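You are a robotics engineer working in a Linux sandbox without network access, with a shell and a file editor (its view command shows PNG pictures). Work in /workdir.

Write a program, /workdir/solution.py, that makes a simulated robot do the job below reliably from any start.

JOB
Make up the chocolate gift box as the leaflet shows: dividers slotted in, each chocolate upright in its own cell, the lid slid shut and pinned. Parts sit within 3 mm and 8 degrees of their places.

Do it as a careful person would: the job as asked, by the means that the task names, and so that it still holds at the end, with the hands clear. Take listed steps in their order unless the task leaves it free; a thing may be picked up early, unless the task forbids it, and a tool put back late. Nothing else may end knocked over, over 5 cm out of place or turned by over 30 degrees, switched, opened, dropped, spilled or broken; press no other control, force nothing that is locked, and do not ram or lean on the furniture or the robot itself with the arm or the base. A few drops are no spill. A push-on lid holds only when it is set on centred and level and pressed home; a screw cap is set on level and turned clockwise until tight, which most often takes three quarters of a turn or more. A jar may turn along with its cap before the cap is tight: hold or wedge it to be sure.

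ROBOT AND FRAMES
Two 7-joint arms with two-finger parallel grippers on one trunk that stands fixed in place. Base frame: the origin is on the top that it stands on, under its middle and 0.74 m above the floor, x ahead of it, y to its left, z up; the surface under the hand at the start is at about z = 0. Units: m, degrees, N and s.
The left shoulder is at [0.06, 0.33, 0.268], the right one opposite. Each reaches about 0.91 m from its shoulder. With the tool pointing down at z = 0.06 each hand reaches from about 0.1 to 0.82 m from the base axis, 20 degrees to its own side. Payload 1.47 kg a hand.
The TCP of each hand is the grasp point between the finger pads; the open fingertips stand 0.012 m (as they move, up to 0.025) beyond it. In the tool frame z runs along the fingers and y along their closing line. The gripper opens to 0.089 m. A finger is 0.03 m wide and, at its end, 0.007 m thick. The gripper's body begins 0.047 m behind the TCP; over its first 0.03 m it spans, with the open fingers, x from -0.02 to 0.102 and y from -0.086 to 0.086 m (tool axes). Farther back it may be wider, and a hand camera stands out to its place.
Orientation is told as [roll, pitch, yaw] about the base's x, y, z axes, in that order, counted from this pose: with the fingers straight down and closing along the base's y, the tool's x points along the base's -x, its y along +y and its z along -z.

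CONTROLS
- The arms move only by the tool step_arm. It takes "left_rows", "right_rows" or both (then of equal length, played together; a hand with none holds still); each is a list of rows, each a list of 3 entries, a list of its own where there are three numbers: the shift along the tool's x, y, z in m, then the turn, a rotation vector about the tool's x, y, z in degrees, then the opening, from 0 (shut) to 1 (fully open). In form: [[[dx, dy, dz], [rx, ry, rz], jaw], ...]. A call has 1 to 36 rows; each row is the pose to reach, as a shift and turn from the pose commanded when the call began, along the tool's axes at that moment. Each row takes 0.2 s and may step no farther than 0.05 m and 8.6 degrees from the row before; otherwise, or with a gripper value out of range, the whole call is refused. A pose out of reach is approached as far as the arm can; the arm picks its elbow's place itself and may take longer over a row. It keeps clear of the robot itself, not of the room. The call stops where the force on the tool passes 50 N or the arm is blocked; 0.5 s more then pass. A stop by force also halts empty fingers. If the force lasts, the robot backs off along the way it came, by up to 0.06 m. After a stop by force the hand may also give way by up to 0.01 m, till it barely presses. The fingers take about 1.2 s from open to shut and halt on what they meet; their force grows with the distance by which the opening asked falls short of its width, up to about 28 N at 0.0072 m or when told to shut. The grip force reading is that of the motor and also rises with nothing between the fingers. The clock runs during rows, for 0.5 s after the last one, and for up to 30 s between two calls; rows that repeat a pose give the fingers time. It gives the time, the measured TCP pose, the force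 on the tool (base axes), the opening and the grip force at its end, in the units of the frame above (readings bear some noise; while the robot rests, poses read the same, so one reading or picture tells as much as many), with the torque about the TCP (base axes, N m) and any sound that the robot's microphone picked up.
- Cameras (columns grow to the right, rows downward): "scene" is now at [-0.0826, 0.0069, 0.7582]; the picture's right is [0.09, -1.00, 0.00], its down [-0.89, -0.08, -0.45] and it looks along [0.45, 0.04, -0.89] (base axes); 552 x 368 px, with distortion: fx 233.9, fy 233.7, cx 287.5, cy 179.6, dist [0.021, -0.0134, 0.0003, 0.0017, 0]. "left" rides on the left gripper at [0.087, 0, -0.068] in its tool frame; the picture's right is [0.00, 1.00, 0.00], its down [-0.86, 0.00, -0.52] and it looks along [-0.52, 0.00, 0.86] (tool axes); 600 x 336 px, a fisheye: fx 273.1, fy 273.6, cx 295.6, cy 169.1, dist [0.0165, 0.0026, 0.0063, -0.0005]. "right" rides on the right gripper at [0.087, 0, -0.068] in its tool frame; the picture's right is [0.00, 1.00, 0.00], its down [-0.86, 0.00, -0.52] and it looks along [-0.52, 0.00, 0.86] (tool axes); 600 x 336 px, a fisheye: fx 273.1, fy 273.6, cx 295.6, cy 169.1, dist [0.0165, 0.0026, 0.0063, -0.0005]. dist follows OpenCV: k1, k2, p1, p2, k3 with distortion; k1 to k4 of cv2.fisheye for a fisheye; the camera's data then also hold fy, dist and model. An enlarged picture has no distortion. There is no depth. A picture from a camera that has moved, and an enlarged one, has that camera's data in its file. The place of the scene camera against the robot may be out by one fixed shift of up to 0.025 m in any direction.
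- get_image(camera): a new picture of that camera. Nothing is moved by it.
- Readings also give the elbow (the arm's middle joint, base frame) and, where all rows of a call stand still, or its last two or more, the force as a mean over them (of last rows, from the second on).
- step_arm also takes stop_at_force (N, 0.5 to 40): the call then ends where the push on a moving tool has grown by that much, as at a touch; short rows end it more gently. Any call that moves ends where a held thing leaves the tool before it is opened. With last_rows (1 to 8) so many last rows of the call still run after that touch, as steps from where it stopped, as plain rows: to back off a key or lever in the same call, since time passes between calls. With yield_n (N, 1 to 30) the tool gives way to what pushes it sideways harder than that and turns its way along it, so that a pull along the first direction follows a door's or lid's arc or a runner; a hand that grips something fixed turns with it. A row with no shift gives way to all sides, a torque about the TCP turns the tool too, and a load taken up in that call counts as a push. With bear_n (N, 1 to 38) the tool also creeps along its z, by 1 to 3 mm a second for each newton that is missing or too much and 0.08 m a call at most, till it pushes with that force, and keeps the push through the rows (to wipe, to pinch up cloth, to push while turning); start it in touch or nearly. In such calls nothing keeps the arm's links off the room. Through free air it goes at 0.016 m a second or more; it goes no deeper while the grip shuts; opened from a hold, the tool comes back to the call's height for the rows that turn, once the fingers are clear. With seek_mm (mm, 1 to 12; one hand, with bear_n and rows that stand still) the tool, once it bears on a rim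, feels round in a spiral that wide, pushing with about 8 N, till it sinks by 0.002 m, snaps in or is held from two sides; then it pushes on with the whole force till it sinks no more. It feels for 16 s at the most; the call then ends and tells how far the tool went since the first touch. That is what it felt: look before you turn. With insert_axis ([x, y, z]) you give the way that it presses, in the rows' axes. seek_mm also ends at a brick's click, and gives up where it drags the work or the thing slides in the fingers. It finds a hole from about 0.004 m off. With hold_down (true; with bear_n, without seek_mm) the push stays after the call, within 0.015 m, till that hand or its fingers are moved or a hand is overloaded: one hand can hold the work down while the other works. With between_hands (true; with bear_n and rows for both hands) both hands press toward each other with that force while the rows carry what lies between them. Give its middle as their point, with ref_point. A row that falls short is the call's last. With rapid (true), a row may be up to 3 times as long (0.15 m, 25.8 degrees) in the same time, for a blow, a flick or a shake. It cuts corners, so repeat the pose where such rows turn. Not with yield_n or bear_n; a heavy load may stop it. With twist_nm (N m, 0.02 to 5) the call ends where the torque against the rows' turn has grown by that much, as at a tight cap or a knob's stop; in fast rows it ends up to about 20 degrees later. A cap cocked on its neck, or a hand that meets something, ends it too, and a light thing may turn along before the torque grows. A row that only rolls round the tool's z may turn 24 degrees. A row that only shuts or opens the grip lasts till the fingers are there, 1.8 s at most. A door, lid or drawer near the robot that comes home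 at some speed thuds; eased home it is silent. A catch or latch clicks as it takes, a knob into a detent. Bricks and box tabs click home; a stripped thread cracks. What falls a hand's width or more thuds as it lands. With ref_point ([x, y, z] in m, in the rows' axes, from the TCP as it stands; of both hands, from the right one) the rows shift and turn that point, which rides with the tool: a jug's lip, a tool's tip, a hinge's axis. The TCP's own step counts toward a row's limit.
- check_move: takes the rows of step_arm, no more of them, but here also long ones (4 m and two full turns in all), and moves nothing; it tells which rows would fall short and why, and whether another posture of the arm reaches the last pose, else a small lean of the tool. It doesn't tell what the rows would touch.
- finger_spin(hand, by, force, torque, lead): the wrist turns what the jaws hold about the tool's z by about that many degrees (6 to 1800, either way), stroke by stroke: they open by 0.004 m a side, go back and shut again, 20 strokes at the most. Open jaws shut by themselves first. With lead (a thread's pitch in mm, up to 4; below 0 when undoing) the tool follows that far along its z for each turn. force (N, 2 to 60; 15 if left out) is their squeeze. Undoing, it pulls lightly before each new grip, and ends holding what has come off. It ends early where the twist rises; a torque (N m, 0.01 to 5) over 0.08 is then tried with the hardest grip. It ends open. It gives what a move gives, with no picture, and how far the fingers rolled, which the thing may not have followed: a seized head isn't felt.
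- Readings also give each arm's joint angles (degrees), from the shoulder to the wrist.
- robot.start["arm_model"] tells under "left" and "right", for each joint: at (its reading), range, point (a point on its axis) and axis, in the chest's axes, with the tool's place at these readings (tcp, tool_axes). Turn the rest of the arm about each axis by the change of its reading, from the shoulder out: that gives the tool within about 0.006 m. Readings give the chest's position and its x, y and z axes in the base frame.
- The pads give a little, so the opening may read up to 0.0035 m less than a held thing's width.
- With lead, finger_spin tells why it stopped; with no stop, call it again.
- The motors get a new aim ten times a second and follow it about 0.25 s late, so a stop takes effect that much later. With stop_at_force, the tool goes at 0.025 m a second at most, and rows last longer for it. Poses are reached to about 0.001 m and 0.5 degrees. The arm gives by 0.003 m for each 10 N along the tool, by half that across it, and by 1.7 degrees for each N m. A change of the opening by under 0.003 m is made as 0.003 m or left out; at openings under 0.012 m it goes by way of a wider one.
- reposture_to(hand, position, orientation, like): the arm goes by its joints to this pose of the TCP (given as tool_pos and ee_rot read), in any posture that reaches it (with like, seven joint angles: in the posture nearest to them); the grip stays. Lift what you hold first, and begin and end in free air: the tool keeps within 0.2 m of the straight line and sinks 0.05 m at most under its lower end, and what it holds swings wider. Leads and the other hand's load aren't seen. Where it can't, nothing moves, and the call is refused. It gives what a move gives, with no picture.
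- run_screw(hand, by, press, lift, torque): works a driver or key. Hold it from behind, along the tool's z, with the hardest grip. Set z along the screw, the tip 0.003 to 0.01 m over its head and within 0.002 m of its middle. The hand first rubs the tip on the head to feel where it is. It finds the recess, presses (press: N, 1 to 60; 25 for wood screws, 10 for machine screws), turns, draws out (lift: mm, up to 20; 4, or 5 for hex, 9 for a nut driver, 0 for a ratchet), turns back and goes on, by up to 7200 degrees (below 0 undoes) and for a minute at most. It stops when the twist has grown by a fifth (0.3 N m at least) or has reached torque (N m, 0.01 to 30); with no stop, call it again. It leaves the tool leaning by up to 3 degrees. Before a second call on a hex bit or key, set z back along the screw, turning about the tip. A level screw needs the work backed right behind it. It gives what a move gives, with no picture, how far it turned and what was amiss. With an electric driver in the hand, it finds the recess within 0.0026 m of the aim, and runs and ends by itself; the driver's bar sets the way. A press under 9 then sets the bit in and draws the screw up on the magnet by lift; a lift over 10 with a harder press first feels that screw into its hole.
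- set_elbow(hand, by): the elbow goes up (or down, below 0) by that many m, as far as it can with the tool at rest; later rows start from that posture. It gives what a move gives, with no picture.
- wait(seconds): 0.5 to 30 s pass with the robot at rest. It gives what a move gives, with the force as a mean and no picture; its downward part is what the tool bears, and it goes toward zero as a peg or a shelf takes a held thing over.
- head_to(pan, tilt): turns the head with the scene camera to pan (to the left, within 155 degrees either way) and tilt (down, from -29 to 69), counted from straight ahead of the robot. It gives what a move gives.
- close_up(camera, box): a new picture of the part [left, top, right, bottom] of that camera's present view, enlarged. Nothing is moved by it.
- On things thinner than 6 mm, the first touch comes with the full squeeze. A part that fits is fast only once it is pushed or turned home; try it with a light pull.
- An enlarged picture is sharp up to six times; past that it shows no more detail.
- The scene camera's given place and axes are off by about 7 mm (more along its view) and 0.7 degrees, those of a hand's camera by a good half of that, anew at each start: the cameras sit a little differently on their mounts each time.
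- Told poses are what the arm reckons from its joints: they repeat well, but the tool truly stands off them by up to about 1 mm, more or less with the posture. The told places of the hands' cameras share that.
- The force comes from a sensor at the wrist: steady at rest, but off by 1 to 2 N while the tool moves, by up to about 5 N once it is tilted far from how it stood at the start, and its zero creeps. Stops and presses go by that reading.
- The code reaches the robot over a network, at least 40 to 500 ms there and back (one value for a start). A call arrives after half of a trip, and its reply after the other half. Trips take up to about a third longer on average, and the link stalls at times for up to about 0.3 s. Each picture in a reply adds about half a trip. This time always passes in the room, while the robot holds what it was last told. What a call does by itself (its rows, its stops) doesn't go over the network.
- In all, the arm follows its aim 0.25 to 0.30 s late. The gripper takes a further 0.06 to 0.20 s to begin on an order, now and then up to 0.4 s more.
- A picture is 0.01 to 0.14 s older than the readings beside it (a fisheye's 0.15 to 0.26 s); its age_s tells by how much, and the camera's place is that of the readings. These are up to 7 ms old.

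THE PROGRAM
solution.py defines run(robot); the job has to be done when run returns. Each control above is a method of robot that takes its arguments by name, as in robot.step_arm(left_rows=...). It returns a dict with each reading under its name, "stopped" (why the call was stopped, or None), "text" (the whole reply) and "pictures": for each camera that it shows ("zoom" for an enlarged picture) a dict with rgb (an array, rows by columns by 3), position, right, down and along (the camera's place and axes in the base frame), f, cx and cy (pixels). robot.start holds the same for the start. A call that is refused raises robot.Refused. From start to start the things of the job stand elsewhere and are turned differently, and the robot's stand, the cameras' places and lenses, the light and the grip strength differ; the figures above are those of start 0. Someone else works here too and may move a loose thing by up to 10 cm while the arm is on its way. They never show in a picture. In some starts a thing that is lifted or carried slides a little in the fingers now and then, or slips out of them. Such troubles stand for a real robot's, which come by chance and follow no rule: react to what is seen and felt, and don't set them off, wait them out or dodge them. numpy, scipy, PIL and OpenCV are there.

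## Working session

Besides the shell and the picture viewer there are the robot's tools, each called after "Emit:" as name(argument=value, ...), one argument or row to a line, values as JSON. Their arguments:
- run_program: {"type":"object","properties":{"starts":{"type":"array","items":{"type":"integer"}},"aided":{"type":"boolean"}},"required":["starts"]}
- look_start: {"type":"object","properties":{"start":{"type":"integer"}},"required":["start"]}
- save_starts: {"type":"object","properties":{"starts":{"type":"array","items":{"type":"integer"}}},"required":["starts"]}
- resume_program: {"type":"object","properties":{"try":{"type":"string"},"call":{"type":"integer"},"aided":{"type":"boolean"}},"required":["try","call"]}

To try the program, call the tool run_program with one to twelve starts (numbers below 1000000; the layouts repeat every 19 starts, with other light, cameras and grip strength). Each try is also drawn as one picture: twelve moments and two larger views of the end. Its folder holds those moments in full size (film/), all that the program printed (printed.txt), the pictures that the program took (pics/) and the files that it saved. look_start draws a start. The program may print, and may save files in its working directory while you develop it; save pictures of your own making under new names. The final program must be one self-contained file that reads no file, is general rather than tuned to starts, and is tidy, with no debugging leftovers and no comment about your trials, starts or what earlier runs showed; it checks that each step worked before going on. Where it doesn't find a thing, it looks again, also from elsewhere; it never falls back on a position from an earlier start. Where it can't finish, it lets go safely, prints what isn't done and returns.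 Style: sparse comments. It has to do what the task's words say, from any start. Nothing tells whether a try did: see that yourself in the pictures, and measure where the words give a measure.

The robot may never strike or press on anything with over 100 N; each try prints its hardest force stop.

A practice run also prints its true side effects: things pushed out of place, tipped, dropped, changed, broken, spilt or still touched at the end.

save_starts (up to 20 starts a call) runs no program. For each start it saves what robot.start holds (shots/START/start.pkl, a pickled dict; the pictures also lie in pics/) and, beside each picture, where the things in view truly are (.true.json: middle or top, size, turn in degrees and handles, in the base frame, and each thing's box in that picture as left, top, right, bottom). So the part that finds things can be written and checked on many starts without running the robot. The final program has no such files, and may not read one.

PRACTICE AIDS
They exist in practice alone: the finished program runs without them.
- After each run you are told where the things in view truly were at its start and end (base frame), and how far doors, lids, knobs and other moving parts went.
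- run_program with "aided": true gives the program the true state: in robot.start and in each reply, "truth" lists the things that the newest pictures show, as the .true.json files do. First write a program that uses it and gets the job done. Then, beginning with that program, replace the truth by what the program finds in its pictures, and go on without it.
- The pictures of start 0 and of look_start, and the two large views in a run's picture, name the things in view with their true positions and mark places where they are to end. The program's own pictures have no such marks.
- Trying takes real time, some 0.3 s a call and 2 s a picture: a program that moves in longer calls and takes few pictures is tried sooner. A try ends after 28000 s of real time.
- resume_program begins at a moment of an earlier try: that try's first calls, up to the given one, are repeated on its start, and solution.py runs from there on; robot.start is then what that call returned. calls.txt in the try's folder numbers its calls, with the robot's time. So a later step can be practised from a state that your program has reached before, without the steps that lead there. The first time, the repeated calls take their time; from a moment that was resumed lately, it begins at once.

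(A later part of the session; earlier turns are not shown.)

```bash
cd /workdir && ls && wc -l src/*.py && cat src/10_head.py src/15_shapes.py src/17_things.py
```

```text
__pycache__
build.sh
choc.py
clean.py
dev.py
ed.py
lg.sh
lib.py
m1.py
m2.py
m3.py
m4.py
m5.py
m6.py
m7.py
m8.py
m9.py
mont.py
off.py
pics
runs
sb.sh
sheet.py
shots
solution.py
src
st.py
start0
subs.py
tl.sh
tmp
truth.py
vt.py
vw.py
   129 src/10_head.py
   150 src/15_shapes.py
    95 src/17_things.py
   195 src/20_arm.py
   198 src/30_vision.py
   131 src/35_round.py
    83 src/37_boards.py
   217 src/40_plan.py
   194 src/50_find.py
   258 src/60_handle.py
   483 src/70_job.py
    10 src/80_run.py
    30 src/base0.py
    39 src/dbg0.py
    27 src/e1.py
    23 src/e10.py
    28 src/e11.py
    25 src/e12.py
    19 src/e13.py
     3 src/e14.py
    39 src/e2.py
    32 src/e3.py
    17 src/e4.py
    27 src/e5.py
     8 src/e6.py
    13 src/e7.py
    20 src/e8.py
    14 src/e9.py
     1 src/subs.py
  2508 total
"""Makes up the chocolate gift box: dividers, nine chocolates, sliding lid and lock pin.

Lengths are in metres and angles in degrees; a pose is a 4 x 4 matrix.
"""
import contextlib
import functools
import itertools
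import math

import cv2
import numpy as np
from scipy import ndimage
from scipy.optimize import least_squares
from scipy.spatial.transform import Rotation

MM = 0.001
X, Y, Z = np.eye(3)


class Setback(Exception):
    """A step did not work; it may be tried again."""


class NoWay(Setback):
    """A hand cannot get to where it is wanted."""


# ---------------------------------------------------------------- geometry

def unit(v):
    v = np.asarray(v, float)
    return v / np.maximum(np.linalg.norm(v, axis=-1, keepdims=True), 1e-12)


def norm(v):
    return np.linalg.norm(v, axis=-1)


def wrap(angle, period=360):
    return (angle + period / 2) % period - period / 2


def heading(v):
    return np.degrees(np.arctan2(v[..., 1], v[..., 0]))


def toward(angle):
    return np.array([math.cos(math.radians(angle)), math.sin(math.radians(angle)), 0.0])


def angle_between(a, b):
    return math.degrees(math.acos(np.clip(unit(a) @ unit(b), -1, 1)))


def rot(vector):
    return Rotation.from_rotvec(vector, degrees=True).as_matrix()


def rotvec(matrix):
    return Rotation.from_matrix(matrix).as_rotvec(degrees=True)


def upright_along(axis):
    """Axes whose z is the given one."""
    return rot(angle_between(Z, axis) * toward(heading(axis) + 90))


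def pose(position=(0, 0, 0), axes=None):
    T = np.eye(4)
    T[:3, 3] = position
    if axes is not None:
        T[:3, :3] = axes
    return T


def flat_pose(x, y, yaw, z=0.0):
    return pose((x, y, z), rot(yaw * Z))


def inv(T):
    return pose(-T[:3, :3].T @ T[:3, 3], T[:3, :3].T)


def apply(T, points):
    return np.asarray(points) @ T[:3, :3].T + T[:3, 3]


def shifted(T, by):
    return pose(by) @ T


def turned(T, vector, about):
    return pose(about) @ pose(axes=rot(vector)) @ pose(-np.asarray(about)) @ T


def nudged(T, delta):
    """T moved by a shift and a rotation vector, both in its own axes."""
    return T @ pose(delta[:3], rot(delta[3:6]))


def offset(A, B):
    D = inv(A) @ B
    return np.r_[D[:3, 3], rotvec(D[:3, :3])]


def between(A, B, step=0.04, turn=8.0):
    """Poses on the straight way from A (left out) to B."""
    d = offset(A, B)
    n = max(1, math.ceil(norm(d[:3]) / step), math.ceil(norm(d[3:]) / turn))
    return [nudged(A, d * (k + 1) / n) for k in range(n)]


def tool_axes(yaw, lean=0.0):
    """Fingers down, the camera on the side opposite to heading yaw; a positive lean raises the camera."""
    return rot(yaw * Z) @ rot(lean * Y) @ np.diag([-1.0, 1.0, -1.0])


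def best_of(pairs):
    return max(pairs, key=lambda pair: pair[1])


def grid(xs=(0,), ys=(0,), zs=(0,)):
    """All points with these coordinates, given in mm."""
    return np.array(list(itertools.product(xs, ys, zs))) * MM


def block(xs, ys, zs):
    """An axis-parallel block as its low and high corner, from ranges in mm."""
    return np.array([sorted(xs), sorted(ys), sorted(zs)], float).T * MM
# ---------------------------------------------------------------- shapes

def blocked(points, eye, blocks):
    """Which of the points are hidden from the eye by one of the blocks."""
    sight = (eye - points)[:, None]
    sight = np.where(abs(sight) < 1e-9, 1e-9, sight)
    a = (blocks[:, 0] + 0.15 * MM - points[:, None]) / sight
    b = (blocks[:, 1] - 0.15 * MM - points[:, None]) / sight
    enter, leave = np.minimum(a, b).max(2), np.maximum(a, b).min(2)
    return ((leave > np.maximum(enter, 0)) & (enter < 1)).any(1)


class Solid:
    """A shape made of blocks, with points and directions along its edges."""

    def __init__(self, blocks, spacing=2.5 * MM):
        self.blocks = np.array(blocks)
        self.hulls = [np.array(list(itertools.product(*part.T))) for part in self.blocks]
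        points, directions = [], []
        for part, hull in zip(self.blocks, self.hulls):
            for along, u, v in ((X, Y, Z), (Y, Z, X), (Z, X, Y)):
                length = (part[1] - part[0]) @ along
                count = max(3, round(length / np.sum(spacing * along)))
                run = np.outer((np.arange(count) + 0.5) / count * length, along)
                edge = (hull[hull @ along == part[0] @ along][:, None] + run).reshape(-1, 3)
                around = edge[:, None, None] + 0.05 * MM * np.array([u + v, u - v, v - u, -u - v])[:, None]
                filled = ((around > self.blocks[:, 0]) & (around < self.blocks[:, 1])).all(3).any(2)
                points.append(edge[filled.sum(1) % 2 == 1])
                directions.append(np.tile(along, (len(points[-1]), 1)))
        self.points, self.directions = np.concatenate(points), np.concatenate(directions)

    def distance(self, points):
        return norm(points[..., None, :] - np.clip(points[..., None, :], *self.blocks.swapaxes(0, 1))).min(-1)

    def edges(self, eye):
        """Points and directions on the edges that the eye sees."""
        seen = ~blocked(self.points, eye, self.blocks)
        return self.points[seen], self.directions[seen]


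class Lathe:
    """A shape that is round about its z axis, from pairs of height and radius in mm."""

    def __init__(self, *profile):
        self.z, self.r = np.array(profile).T * MM
        circle = rot(np.arange(0, 360, 12)[:, None] * Z) @ X
        self.rings = self.r[:, None, None] * circle + self.z[:, None, None] * Z
        self.points = self.rings.reshape(-1, 3)
        self.hulls = np.split(self.points, len(circle) * (1 + np.flatnonzero(np.diff(self.z) == 0)))
        self.blocks = np.array([(hull.min(0), hull.max(0)) for hull in self.hulls]) * (0.85, 0.85, 1)
        self.radius = self.r.max()

    def extent(self, cosine):
        """How far the shape reaches in directions at this cosine to its axis."""
        cosine = np.clip(cosine, -1, 1)[..., None]
        return (self.z * cosine + self.r * np.sqrt(1 - cosine ** 2)).max(-1)

    def distance(self, points):
        cosines = np.cos(np.radians(np.arange(0, 181, 10)))
        reach = points[..., 2:] * cosines + norm(points[..., None, :2]) * np.sqrt(1 - cosines ** 2)
        return (reach - self.extent(cosines)).max(-1)

    def edges(self, eye):
        """Points and directions on the outline, and on the rim of a flat end that faces the eye."""
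        camera = inv(pose(eye, upright_along(-eye)))

        def flat(points):
            local = apply(camera, points)
            return np.float32(local[:, :2] / local[:, 2:] * norm(eye) / MM)

        outlines = [hull[cv2.convexHull(flat(hull), returnPoints=False)[:, 0]] for hull in self.hulls]
        rims = [self.rings[k] for k, sign in ((0, -1), (-1, 1)) if self.r[k] > 8 * MM and sign * unit(eye - self.z[k] * Z)[2] > 0.2]
        points, directions = [], []
        for loop in outlines + rims:
            sides = np.roll(loop, -1, 0) - loop
            run = np.r_[0, np.cumsum(norm(flat(loop + sides) - flat(loop)))]
            part, k = np.modf(np.interp(np.arange(0, run[-1] - 0.1, 1.2), run, np.arange(len(run))))
            k = k.astype(int)
            along = loop[k] + part[:, None] * sides[k]
            covers = [flat(other) for other in outlines if other is not loop and len(outlines) > 1]
            free = [all(cv2.pointPolygonTest(cover, p, False) < 0 for cover in covers) for p in flat(along)]
            points.append(along[free])
            directions.append(unit(sides[k][free]))
        return np.concatenate(points), np.concatenate(directions)


def box_shape():
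    blocks = [block((-80, 80), (-75.5, 75.5), (0, 5.1)),
              block((-80, -73.2), (-75.5, 75.5), (41.6, 45.8)), block((-80, -76.5), (-75.5, 75.5), (36.9, 41.6))]
    for s in (-1, 1):
        blocks += [block((-80, 80), (s * 68.05, s * 75.5), (5.1, 36.9)),
                   block((s * 72.5, s * 80), (-68.05, 68.05), (5.1, 36.9)),
                   block((-76.5, 68), (s * 71.2, s * 75.5), (36.9, 41.6)),
                   block((68, 80), (s * 72.3, s * 75.5), (36.9, 41.6)),
                   block((-73.2, 68), (s * 68.65, s * 75.5), (41.6, 45.8))]
        blocks += [block(xs, (s * 64.55, s * 68.05), (5.1, 36.9)) for xs in ((-72.5, -25.5), (-21.5, 21.5), (25.5, 72.5))]
        blocks += [block((s * 69.05, s * 72.5), ys, (5.1, 36.9)) for ys in ((-64.55, -24), (-20, 20), (24, 64.55))]
    return Solid(blocks)


class Board(Solid):
    """A divider with chamfered corners; its two notches open upward (up = 1) or downward (-1)."""

    def __init__(self, half, notch, up):
        self.half, self.notches_on_top = half * MM, [notch * MM] * (up > 0)
        top = 9.85
        spans = ((-half, -notch - 2.1), (2.1 - notch, notch - 2.1), (notch + 2.1, half))
        super().__init__([block((-half, half), (-1.5, 1.5), (0, -up * top))] + [block(xs, (-1.5, 1.5), (0, up * top)) for xs in spans])
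        end = [(half - 1, -top), (half, 1 - top), (half, top - 1), (half - 1, top), (notch + 3.1, top), (notch + 2.1, top - 1),
               (notch + 2.1, -0.6), (notch - 2.1, -0.6), (notch - 2.1, top - 1), (notch - 3.1, top)]
        corners = np.array([(s * x, 0, up * z) for s in (1, -1) for x, z in end[::s]])[::up] * MM
        sides = np.roll(corners, -1, 0) - corners
        faces = np.cross(Y, unit(sides))
        marks = []
        for corner, side, face, face_before in zip(corners, sides, faces, np.roll(faces, 1, 0)):
            marks += [(corner + y * Y, Y, face, face_before) for y in np.linspace(-0.8, 0.8, 5) * MM]
            marks += [(corner + run * unit(side) + s * 1.5 * MM * Y, unit(side), face, s * Y)
                      for s in (-1, 1) for run in np.arange(2 * MM, norm(side), 4 * MM)]
        self.marks = np.array(marks).swapaxes(0, 1)

    def edges(self, eye):
        points, directions, *faces = self.marks
        seen = (np.array(faces) * unit(eye - points)).sum(2).max(0) > 0
        seen &= ~blocked(points + 1.5 * MM * unit(eye - points), eye, self.blocks)
        return points[seen], directions[seen]


def fingertip(gap):
    """How far the fingertips stand beyond the TCP at this opening."""
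    return math.sqrt(0.055 ** 2 - (gap / 2 - 0.0089) ** 2) - 0.03


def hand_blocks(gap):
    tip, g = fingertip(gap) / MM, gap / MM
    blocks = [block((-24, 24), (-46, 46), (-44, -77)), block((-34, 34), (-46, 46), (-77, -150)),
              block((-50, -30), (-18, 18), (-75, -110)), block((72, 103), (-14, 14), (-57, -92))]
    for s in (-1, 1):
        blocks += [block((-15, 15), (s * g / 2, s * (g / 2 + 7)), (tip, tip - 42)),
                   block((-9, 9), (s * (g / 2 + 7), s * (g / 2 + 14)), (tip - 7.5, tip - 42)),
                   block((-14, 14), (s * g / 2, s * (g / 2 + 30)), (tip - 42, tip - 56)),
                   block((-9, 9), (s * 20, s * (49 + 0.38 * g)), (tip - 56, -77))]
    return np.array(blocks)


@functools.cache
def hand_points(gap):
    """Points on the outside of the fingers, and of the rest of the hand."""
    blocks = hand_blocks(gap)
    slim = blocks[:, 1, 2] > 0
    return Solid(blocks[slim], 7 * MM).points, Solid(blocks[~slim], 20 * MM).points[::2]
# ---------------------------------------------------------------- the things

# Hue, saturation and lightness, once the table has been made its usual blue.
COLOURS = {
    "table": ((-180, -90), (0.06, 9), (-9, 9)),
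    "glass": ((-150, -131), (0.06, 9), (-9, 9)),
    "pale": ((-180, 180), (0, 0.075), (-0.45, 9)),
    "cream": ((35, 110), (0.065, 0.2), (-0.4, 9)),
    "red": ((-25, 14), (0.3, 9), (-9, 9)),
    "bark": ((-90, 60), (0.03, 0.35), (-9, -0.6)),
    "brown": ((14, 45), (0.12, 0.7), (-9, -0.1)),
    "wood": ((28, 57), (0.2, 0.75), (-9, 9)),
    "tan": ((55, 88), (0.16, 0.5), (-9, 9)),
    "gold": ((63, 90), (0.5, 9), (-9, 9)),
    "green": ((90, 135), (0.22, 9), (-9, 9)),
}


class Kind:
    """A kind of thing. Its looks from above, at height z, are patches of colour that stand out from their rims."""

    def __init__(self, name, shape, z, *patches):
        self.name, self.shape, self.z, self.patches = name, shape, z * MM, patches
        self.colours = patches[0][0] if patches else None


class Thing:
    def __init__(self, kind, T):
        self.kind, self.shape, self.T = kind, kind.shape, T

    @property
    def middle(self):
        return apply(self.T, (self.shape.points.min(0) + self.shape.points.max(0)) / 2)

    @property
    def tilt(self):
        return angle_between(self.T[:3, 2], Z)


def patch(colours, xs, ys, rim=0, weight=1.0, band=999):
    return colours, block(xs, ys, (0, 0))[:, :2], rim * MM, weight, band * MM


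# A chocolate's origin is this far above its foot, the pin's is in its head.
WAIST = 12 * MM


def chocolate(name, colours, *profile):
    return Kind(name, Lathe(*(np.array(profile) - (WAIST / MM, 0))), 16, patch(colours, (-12, 12), (-12, 12), 14))


def plain(name, colours, x, y, z):
    return Kind(name, Solid([block((-x, x), (-y, y), (0, z))]), z, patch(colours, (-x, x), (-y, y), 10))


# The box's x points to the side where the lid goes in, its y to the back row.
FLOOR, LEDGE, PIN_X = 5.1 * MM, 36.9 * MM, 74.3 * MM
BOX = Kind("box", box_shape(), 44, patch("wood", (-80, 80), (-75.5, 75.5), 10, band=7))
BAR = Kind("lid's bar", Solid([block((68.75, 79.85), (-70.8, 70.8), (3, 18))]), 15)
LID = Kind("lid", Solid([*BAR.shape.blocks, block((-75.5, 79.85), (-71, 71), (0, 3))]), 15,
           patch("wood", (68.75, 79.85), (-71, 71), 8), patch("glass", (-75, 65), (-71, 71), 20, 0.3))
LONG = Kind("long divider", Board(71.95, 23.5, 1), 3, patch("tan", (-72, 72), (-10, 10), 6))
SHORT = Kind("short divider", Board(67.45, 22, -1), 3, patch("tan", (-67.5, 67.5), (-10, 10), 6))
PIN = Kind("pin", Lathe((-41, 0.6), (-36.8, 2.35), (-12.7, 2.35), (-12.7, 4.9), (-6.7, 4.9), (-6.7, 8.8), (1.2, 9),
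                        (4.6, 7.6), (6.8, 5.2)), 12, patch("red", (-7, 7), (-7, 7), 7))
TOADSTOOL = chocolate("toadstool", "red", (0, 13.5), (1, 14), (13.4, 13.9), (19.1, 12.7), (24.7, 8.8), (27, 2.8))
MOSS = chocolate("moss", "green", (0, 10.2), (4.9, 13.8), (15.3, 14.1), (21.9, 11.6), (26, 4.5))
SNOWDROP = chocolate("snowdrop", "cream", (0, 14.1), (12.1, 14.1), (20.2, 9), (28, 1))
ACORN = chocolate("acorn", "gold brown bark", (0, 9.8), (3.5, 14.1), (12.2, 14.5), (20.4, 11.5), (25.8, 6.6), (29, 1.1))
STUMP = chocolate("stump", "bark brown wood tan", (0, 14.6), (23.5, 12.9), (24, 12.4))
DIVIDERS = LONG, SHORT
SMALL = PIN, TOADSTOOL, MOSS, SNOWDROP, ACORN, STUMP
RACK = plain("rack", "tan", 45, 81, 15.6)
RACK_FULL = plain("rack with dividers", "tan", 76, 81, 29)
SLAB = plain("slab", "pale", 85, 85, 12)
HOLDER = Kind("pin holder", Lathe((0, 24), (34, 24)), 32, patch("tan", (-20, 20), (-20, 20), 14))
LEAFLET = Kind("leaflet", Solid([block((0.64 * z, 195), (-212, 212), (z, z + 10)) for z in range(0, 260, 10)], 1.0), 0,
               patch("pale cream", (0, 20), (-210, 210)), patch("table", (-20, 0), (-210, 210)),
               patch("table", (5, 150), (-205, 205), weight=-2),
               patch("table", (0, 20), (215, 240), weight=0.4), patch("table", (0, 20), (-215, -240), weight=0.4))
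MAST = Kind("mast", Solid([block((-60, 81), (-30, 30), (62, 112)), block((-120, 25), (-25, 25), (0, 900))], 1.0), 0)
MAST_FOOT = Kind("mast foot", Lathe((0, 56), (62, 56)), 0)
ARM_BASE = Kind("arm base", Lathe((0, 57), (340, 57)), 0)
ARM_FOOT = Kind("arm foot", Lathe((0, 64), (12, 64)), 0)
KEEP_OUT = Kind("zone round an arm's base", Lathe((0, 80), (200, 80)), 0)

# How far above its foot the fingertips hold a chocolate.
HOLDS = {TOADSTOOL: 9.5 * MM, MOSS: 9.5 * MM, SNOWDROP: 8.5 * MM, ACORN: 6.5 * MM, STUMP: 12 * MM}
DIVIDER_Z = FLOOR + 9.8 * MM
ROWS = {1: (TOADSTOOL, STUMP, SNOWDROP), 0: (SNOWDROP, ACORN, MOSS), -1: (MOSS, TOADSTOOL, STUMP)}
# The leaflet's steps: each part, and its place in the box's frame.
STEPS = [(LONG, flat_pose(0, y, 0, DIVIDER_Z)) for y in (0.022, -0.022)]
STEPS += [(SHORT, flat_pose(x, 0, 90, DIVIDER_Z)) for x in (-0.0235, 0.0235)]
STEPS += [(ROWS[j][i + 1], pose((0.047 * i, 0.044 * j, FLOOR + WAIST))) for j in ROWS for i in (-1, 1, 0)]
STEPS += [(LID, pose((0, 0, LEDGE))), (PIN, pose((PIN_X, 0, LEDGE + 30.7 * MM)))]
```

```bash
cd /workdir && cat src/20_arm.py src/30_vision.py
```

```text
# ---------------------------------------------------------------- arms

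FULL_OPENING = 0.0888
# Balls that cover an arm, from the shoulder to the camera.
BALL_RADII = np.array([60, 60, 55, 52, 60, 65, 65, 48, 45, 50, 50, 45, 42, 40, 50, 70, 40, 25]) * MM
WHOLE_ARM, UPPER_ARM, FOREARM, LOWER_ARM = slice(0, 18), slice(0, 4), slice(4, 9), slice(4, 14)
WRIST_AND_HAND, CAMERA = slice(9, 18), slice(17, 18)


def tool_pose(reply, side):
    axes = Rotation.from_euler("xyz", reply[f"{side}_ee_rot"], degrees=True).as_matrix() @ tool_axes(0)
    return pose(reply[f"{side}_tool_pos"], axes)


def camera_pose(picture):
    axes = np.array([picture[name] for name in ("right", "down", "along")]).T
    return pose(picture["position"], rot(rotvec(axes)))


class Chain:
    """Kinematics of one arm, for many postures at once."""

    def __init__(self, start, side):
        model = start["arm_model"][side]
        chest = pose(start["chest position"], np.array(start["chest axes"]).T)
        self.at = np.array(model["at"])
        self.low, self.high = np.array(model["range"]).T
        self.points = apply(chest, model["point"])
        self.axes = unit(np.array(model["axis"]) @ chest[:3, :3].T)
        self.tool = chest @ pose(model["tcp"], rot(rotvec(np.array(model["tool_axes"]).T)))
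        self.camera = inv(tool_pose(start, side)) @ camera_pose(start["pictures"][side])
        self.shoulder = self.points[0]
        self.sense = np.sign(self.axes[0, 2])

    def forward(self, q):
        """Tool poses, and a point and the axis of each joint."""
        q = np.atleast_2d(q)
        T = np.tile(np.eye(4), (len(q), 1, 1))
        points, axes = [], []
        for point, axis, angle in zip(self.points, self.axes, (q - self.at).T):
            points.append(T[:, :3, :3] @ point + T[:, :3, 3])
            axes.append(T[:, :3, :3] @ axis)
            joint = np.tile(np.eye(4), (len(q), 1, 1))
            joint[:, :3, :3] = rot(angle[:, None] * axis)
            joint[:, :3, 3] = point - joint[:, :3, :3] @ point
            T = T @ joint
        return T @ self.tool, np.stack(points, 1), np.stack(axes, 1)

    def tool_at(self, q):
        return self.forward(q)[0][0]

    def solve(self, goals, q, hold_swivel=False, rounds=8):
        """Postures near q for the goal poses, and whether they reach them."""
        goals = np.reshape(goals, (-1, 4, 4))
        q = np.array(np.broadcast_to(q, (len(goals), 7)), float)
        for k in range(rounds + 1):
            T, points, axes = self.forward(q)
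            turn = np.radians(rotvec(goals[:, :3, :3] @ T[:, :3, :3].transpose(0, 2, 1)))
            miss = np.c_[goals[:, :3, 3] - T[:, :3, 3], 0.3 * turn]
            if k == rounds or abs(miss).max() < 2e-5:
                break
            J = np.concatenate([np.cross(axes, T[:, None, :3, 3] - points), 0.3 * axes], 2)
            if hold_swivel:
                J[:, 2] = 0
            step = J @ np.linalg.solve(J.transpose(0, 2, 1) @ J + 1e-4 * np.eye(6), miss[..., None])
            step = np.degrees(step[..., 0])
            q += step / np.maximum(1, abs(step).max(1, keepdims=True) / 25)
        return q, norm(miss) < 0.5 * MM

    def posture(self, goals, swivel=0.0):
        """Elbow-up postures for the goal poses, with the third joint at swivel."""
        goals = np.reshape(goals, (-1, 4, 4))
        q = np.tile([0, 0, 0, 120, 0, 60, 0.0], (len(goals), 1))
        q[:, 2] = self.sense * np.asarray(swivel)
        q[:, 0] = self.sense * heading(goals[:, :3, 3] - 0.2 * goals[:, :3, 2] - self.shoulder) - q[:, 2]
        twist = Rotation.from_matrix(self.forward(q)[0][:, :3, :3].transpose(0, 2, 1) @ goals[:, :3, :3]).as_quat()
        q[:, 6] = self.sense * np.degrees(2 * np.arctan2(twist[:, 2], twist[:, 3]))
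        q, reached = self.solve(goals, q, hold_swivel=True, rounds=20)
        q[:, 4::2] = wrap(q[:, 4::2])
        return q, reached

    def balls(self, q):
        """Tool poses, and the middles of the balls that cover the arm."""
        T, points, axes = self.forward(q)
        shoulder, elbow, wrist = points[:, 1], points[:, 3], points[:, 4]
        _, side, up, out, fore, cuff, _ = self.sense * axes.swapaxes(0, 1)
        upper = [shoulder, shoulder + 0.06 * side, shoulder + 0.06 * side + 0.1 * up, shoulder + 0.19 * up]
        lower = [elbow, elbow - 0.1 * out, elbow - 0.1 * out + 0.07 * fore, wrist - 0.18 * fore,
                 wrist - 0.08 * fore - 0.05 * cuff, wrist - 0.05 * cuff, wrist]
        hand = [T[:, :3, 3] - back * T[:, :3, 2] for back in (0.245, 0.2, 0.155, 0.11, 0.06, 0.005)]
        return T, np.stack([*upper, *lower, *hand, T[:, :3, 3] + T[:, :3, :3] @ self.camera[:3, 3]], 1)

    def looking_at(self, target, distance, side, slant):
        """The tool pose at which the camera sees the target from a heading, at a slant from the vertical."""
        camera = pose(axes=tool_axes(side + 180, angle_between(self.camera[:3, 2], Z) - slant)) @ self.camera
        camera[:3, 3] = target - distance * camera[:3, 2]
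        return camera @ inv(self.camera)

    def slack(self, q):
        """Degrees to the nearest joint limit; the elbow may fold nearly all the way."""
        return np.minimum(q - self.low, (self.high - q) * (1, 1, 1, 4, 1, 1, 1)).min(-1)


class Hand:
    """One arm with its gripper and camera."""

    def __init__(self, robot, side):
        self.robot, self.side = robot, side
        self.chain = Chain(robot.start, side)
        # How far the camera and the joints truly stand from their told places.
        self.mount, self.offsets = np.eye(4), np.zeros(7)
        self.calibrated, self.table_tint = False, None
        # What the hand holds, in the tool's frame, and the tool's pose when it took it.
        self.load, self.taken_at = None, None
        self.read(robot.start)
        self.aim = self.T
        self.gap = self.opening
        self.trail = []

    def error(self, q):
        """What turns a told pose into the true one in this posture."""
        told, true = self.chain.forward([q, q + self.offsets])[0]
        return true @ inv(told)

    def read(self, reply):
        def value(name):
            return np.array(reply[f"{self.side}_{name}"], float)

        self.q = value("joint angles")
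        self.T = self.error(self.q) @ tool_pose(reply, self.side)
        self.force, self.moment = value("wrist_force"), value("moment")
        self.opening, self.squeeze = float(value("opening")), float(value("grasp_force"))
        self.stopped = reply["stopped"] or ("out of reach" if f"{self.side} hand out of reach" in reply["text"] else None)
        self.emptied = "left the tool" in (self.stopped or "")
        if self.load and (self.emptied or self.opening < self.gap + 0.7 * MM):
            name, self.load, self.aim = self.load.kind.name, None, self.T
            raise Setback(f"the {name} slipped out of the fingers")

    def rows(self, path):
        jaw = float(np.clip(self.gap / FULL_OPENING, 0, 1))
        return {f"{self.side}_rows": [[*offset(self.aim, T).reshape(2, 3).tolist(), jaw] for T in path]}

    def can_reach(self, goal):
        return "fall short" not in self.robot.check_move(**self.rows(between(self.aim, goal, 0.02)))["text"]

    def move(self, *goals, step=0.04, dwell=0, **options):
        """Straight moves through the goal poses; returns why they stopped, or None."""
        path = [self.aim]
        for goal in goals:
            path += between(path[-1], goal, step)
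        path = path[1:] + path[-1:] * dwell
        for first in range(0, len(path), 36):
            part = path[first:first + 36]
            self.read(self.robot.step_arm(**self.rows(part), **options))
            self.aim = self.T if self.stopped else part[-1]
            if self.stopped:
                break
        return self.move(*goals[-1:], step=step, dwell=dwell, **options) if self.emptied else self.stopped

    def jaws(self, gap, dwell=1):
        self.gap = gap
        self.move(dwell=dwell)

    def rest(self, seconds=0.5):
        self.read(self.robot.wait(seconds=seconds))

    def swing(self, goal, q, splits=3):
        """A move by the joints to the goal pose, in posture q; a long one that is refused is made in halves."""
        told = inv(self.error(q)) @ goal
        angles = Rotation.from_matrix(told[:3, :3] @ tool_axes(0).T).as_euler("xyz", degrees=True)
        try:
            self.read(self.robot.reposture_to(hand=self.side, position=told[:3, 3].tolist(),
                                              orientation=angles.tolist(), like=q.tolist()))
        except self.robot.Refused:
            if not splits or abs(q - self.q).max() < 25:
                raise
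            halfway = (self.q + q) / 2
            self.swing(self.chain.tool_at(halfway), halfway, splits - 1)
            self.swing(goal, q, splits - 1)
        self.aim = self.T if self.stopped else goal
        if self.stopped:
            raise Setback(f"the {self.side} arm was stopped on its way")

    def picture(self, direction=Z, spread=35.0):
        """An enlarged picture of all within spread degrees of a direction in the camera's axes."""
        lens = self.robot.start["pictures"][self.side]
        height, width = np.shape(lens["rgb"])[:2]
        middle = np.array([lens["cx"], lens["cy"]]) + lens["f"] * math.radians(angle_between(direction, Z)) * unit(direction[:2])
        half = np.array([max(50, lens["f"] * math.radians(spread)), 5])
        box = np.clip([middle - half, middle + half], 0, (width - 1, height - 1)).round().astype(int)
        return View(self, self.robot.close_up(camera=self.side, box=box.ravel().tolist())["pictures"]["zoom"])

    def picture_of(self, target, radius):
        direction = apply(inv(self.T @ self.chain.camera @ self.mount), target)
        return self.picture(direction, math.degrees(math.atan2(radius, norm(direction))))
# ---------------------------------------------------------------- pictures

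TABLE_TINT = np.array([-0.09, -0.12])


def sample(image, pixels):
    return cv2.remap(image, pixels.astype(np.float32), None, cv2.INTER_LINEAR, borderMode=cv2.BORDER_REPLICATE)


def raw_tones(image):
    red, green, blue = np.moveaxis(image, -1, 0)
    return np.stack([red - green, green - blue, green], -1)


def table_tint(views):
    """The tint of the table, the bluest large surface, as one camera shows it."""
    tones = np.concatenate([raw_tones(view.image[::4, ::4]).reshape(-1, 3) for view in views])
    tints = tones[tones[:, 2] > np.percentile(tones[:, 2], 20), :2]
    low, high = np.percentile(tints.sum(1), (10, 45))
    return np.median(tints[(tints.sum(1) > low) & (tints.sum(1) < high)], 0)


def coloured(tones, colours):
    values = heading(tones), norm(tones[..., :2]), tones[..., 2]
    return np.any([np.all([(v >= low) & (v <= high) for v, (low, high) in zip(values, COLOURS[name])], 0)
                   for name in colours.split()], 0)


def with_grain(grain, directions):
    angle = 2 * np.radians(heading(directions))
    return grain[..., 0] * np.cos(angle) + grain[..., 1] * np.sin(angle)


def screens_of(things):
    return [(thing.T, thing.shape.blocks) for thing in things]


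class View:
    """An enlarged picture from a hand's camera."""

    def __init__(self, hand, picture):
        self.hand, self.q = hand, hand.q
        fingers = hand_blocks(hand.opening) + [[-MM], [MM]]
        self.screens = [(hand.T, fingers[fingers[:, 0, 0] < 0.05])]
        self.told = camera_pose(picture)
        self.f, self.centre = picture["f"], np.array([picture["cx"], picture["cy"]])
        self.image = cv2.GaussianBlur(np.log(np.asarray(picture["rgb"], np.float32) + 4), (0, 0), 0.8)
        self.size = np.array(self.image.shape[1::-1])
        self.locate()

    def locate(self):
        self.T = self.hand.error(self.q) @ self.told @ self.hand.mount
        self.eye = self.T[:3, 3]
        return self.T

    def project(self, points):
        local = apply(inv(self.T), points)
        return local[..., :2] / np.maximum(local[..., 2:], MM) * self.f + self.centre

    def rays(self, pixels):
        flat = (pixels - self.centre) / self.f
        return unit(np.concatenate([flat, np.ones_like(flat[..., :1])], -1) @ self.T[:3, :3].T)

    def tones(self):
        """Red and yellow tint and lightness of each pixel; not a number where the hand is in the way."""
        tones = raw_tones(self.image)
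        tones[..., :2] += TABLE_TINT - self.hand.table_tint
        tones[(self.image.max(2) > math.log(253)) & (self.image.min(2) > math.log(225)), :2] = 0
        grid = np.stack(np.meshgrid(*[np.arange(2, n, 5.0) for n in self.size]), -1)
        seen = self.sees(self.eye + 0.2 * self.rays(grid.reshape(-1, 2))).reshape(grid.shape[:2])
        seen = cv2.resize(cv2.erode(np.uint8(seen), None), self.size, interpolation=cv2.INTER_NEAREST) > 0
        tones[~seen] = np.nan
        table = coloured(tones, "table")
        tones[..., 2] -= np.median(tones[table if table.mean() > 0.1 else seen, 2])
        return tones

    def sees(self, points, screens=()):
        """Which points are in the picture and not behind the hand or one of the screens (pose and blocks)."""
        pixels = self.project(points)
        seen = ((pixels > 4) & (pixels < self.size - 5)).all(1)
        for T, blocks in [*self.screens, *screens]:
            seen[seen] = ~blocked(apply(inv(T), points[seen]), apply(inv(T), self.eye), blocks)
        return seen

    def shows(self, colours, points):
        return coloured(sample(self.tones, self.project(points)[None])[0], colours)

    def covered(self, things, margin):
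        """The pixels that these things take up."""
        mask = np.zeros(self.image.shape[:2], np.uint8)
        for thing in things:
            width = max(1, round(2 * margin * self.f / norm(thing.T[:3, 3] - self.eye)))
            for hull in thing.shape.hulls:
                corners = np.minimum(apply(thing.T, hull), (np.inf, np.inf, 0.8 * self.eye[2]))
                if (apply(inv(self.T), corners)[:, 2] > 0.01).all():
                    outline = cv2.convexHull(np.int32(self.project(corners)))
                    cv2.polylines(cv2.fillConvexPoly(mask, outline, 1), [outline], True, 1, width)
        return mask > 0

    def grain(self):
        """The edge at each pixel, as a vector of at most unit length at twice its angle."""
        down, right = np.gradient(self.image, axis=(0, 1))
        edge = ((right + 1j * down) ** 2).sum(2)
        return -np.dstack([edge.real, edge.imag]) / (abs(edge)[..., None] + 0.025 ** 2)

    def nearest_edges(self, points, directions, reach):
        """For points on a model's edges: the planes of sight through the picture's edges nearby, in the camera's axes."""
        pixels = self.project(points)
        along = unit(self.project(points + 0.1 * MM * directions) - pixels)
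        across = along[:, ::-1] * [-1, 1]
        radius = np.maximum(2, reach * self.f / norm(points - self.eye))[:, None]
        steps = np.arange(-math.ceil(radius.max()) - 2, radius.max() + 2.5, 0.5)
        line = pixels[:, None] + steps[:, None] * across[:, None]
        profile = np.mean([sample(self.image, line + k * along[:, None]) for k in (-2, 0, 2)], 0)
        slope, steps = norm(profile[:, 2:] - profile[:, :-2]), steps[2:-2]
        before, here, after = slope[:, :-2], slope[:, 1:-1], slope[:, 2:]
        peak = (here >= before) & (here >= after) & (here > 0.03) & (abs(steps) <= radius)
        score = peak * np.minimum(here, 0.12) * np.exp(-(steps / radius) ** 2)
        at = np.arange(len(points)), score.argmax(1)
        fine = (before[at] - after[at]) / np.minimum(before[at] - 2 * here[at] + after[at], -1e-6)
        found = pixels + (steps[at[1]] + np.clip(fine / 4, -0.5, 0.5))[:, None] * across
        return unit(np.cross(self.rays(found), self.rays(found + along))) @ self.T[:3, :3], score[at] > 0


def fit_edges(views, shape, T, spread, reach=3 * MM, screens=()):
    """The pose near T that lays the shape's edges on those of the pictures, and the share of them that is found.

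    spread is the doubt in T along and about its axes.
    """
    x = np.zeros(6)

    def placed(x):
        return nudged(T, x * spread)

    def misses(x):
        P = placed(x)
        return np.concatenate([(apply(inv(view.T) @ P, points) * normals).sum(1) for view, points, normals in matches])

    for reach in np.geomspace(reach, 0.5 * MM, 7):
        P, matches, expected = placed(x), [], 0
        for view in views:
            points, directions = shape.edges(apply(inv(P), view.eye))
            seen = view.sees(apply(P, points), screens)
            if seen.any():
                normals, found = view.nearest_edges(apply(P, points[seen]), directions[seen] @ P[:3, :3].T, reach)
                matches.append((view, points[seen][found], normals[found]))
                expected += seen.sum()
        if not matches:
            return T, 0.0
        miss = misses(x)
        J = np.array([misses(x + 1e-3 * step) - miss for step in np.eye(len(x))]).T / 1e-3
        for _ in range(4):
            weight = 1 / (1 + (3 * miss / reach) ** 2) / (0.5 * MM) ** 2
            x = x - np.linalg.solve(J.T @ (J * weight[:, None]) + np.eye(len(x)), J.T @ (weight * miss) + x)
            miss = misses(x)
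    return placed(x), float(np.sum(abs(miss) < 0.4 * MM) / expected)


class Mosaic:
    """A level plane at height z as it looks from above, pieced together from pictures."""

    def __init__(self, views, z, low, high, cell, without=()):
        self.cell = cell
        self.points = np.stack(np.meshgrid(*map(np.arange, low[:2], high[:2], [cell] * 2), [z], indexing="ij"), -1)[:, :, 0]
        self.tones = np.full(self.points.shape, np.nan, np.float32)
        least = np.full(self.points.shape[:2], np.inf)
        for view in views:
            tones = np.where(view.covered(without, 4 * MM)[..., None], np.nan, view.tones)
            tones = sample(tones, view.project(self.points))
            coarseness = norm(self.points - view.eye) / view.f
            better = (coarseness < least) & np.isfinite(tones[..., 0])
            self.tones[better], least[better] = tones[better], coarseness[better]

    def erase(self, middle, radius):
        self.tones[norm((self.points - middle)[..., :2]) < radius] = np.nan

    def best_match(self, patches, yaws=(0,)):
        """The level pose at which the patches fit best, and how well (1 for a perfect patch)."""
        half = math.ceil(max(norm(abs(corners).max(0) + rim) for _, corners, rim, *_ in patches) / self.cell)
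        around = np.moveaxis(np.mgrid[-half:half + 1, -half:half + 1], 0, -1) * self.cell
        masks = {colours: np.float32(coloured(self.tones, colours)) for colours, *_ in patches}

        def area(local, low, high):
            return np.clip(np.minimum(local - low, high - local) / self.cell + 0.5, 0, 1).prod(-1)

        best = None, -np.inf
        for yaw in yaws:
            local = around @ rot(yaw * Z)[:2, :2]
            kernels = dict.fromkeys(masks, 0)
            for colours, (low, high), rim, weight, band in patches:
                whole = area(local, low, high)
                inside, ring = whole - area(local, low + band, high - band), area(local, low - rim, high + rim) - whole
                kernels[colours] += weight * (inside / inside.sum() - ring / max(ring.sum(), 1))
            score = sum(cv2.filter2D(masks[name], -1, kernels[name], borderType=cv2.BORDER_CONSTANT) for name in masks)
            if score.max() > best[1]:
                best = flat_pose(*self.points.reshape(-1, 3)[score.argmax(), :2], yaw), score.max()
        return best
```

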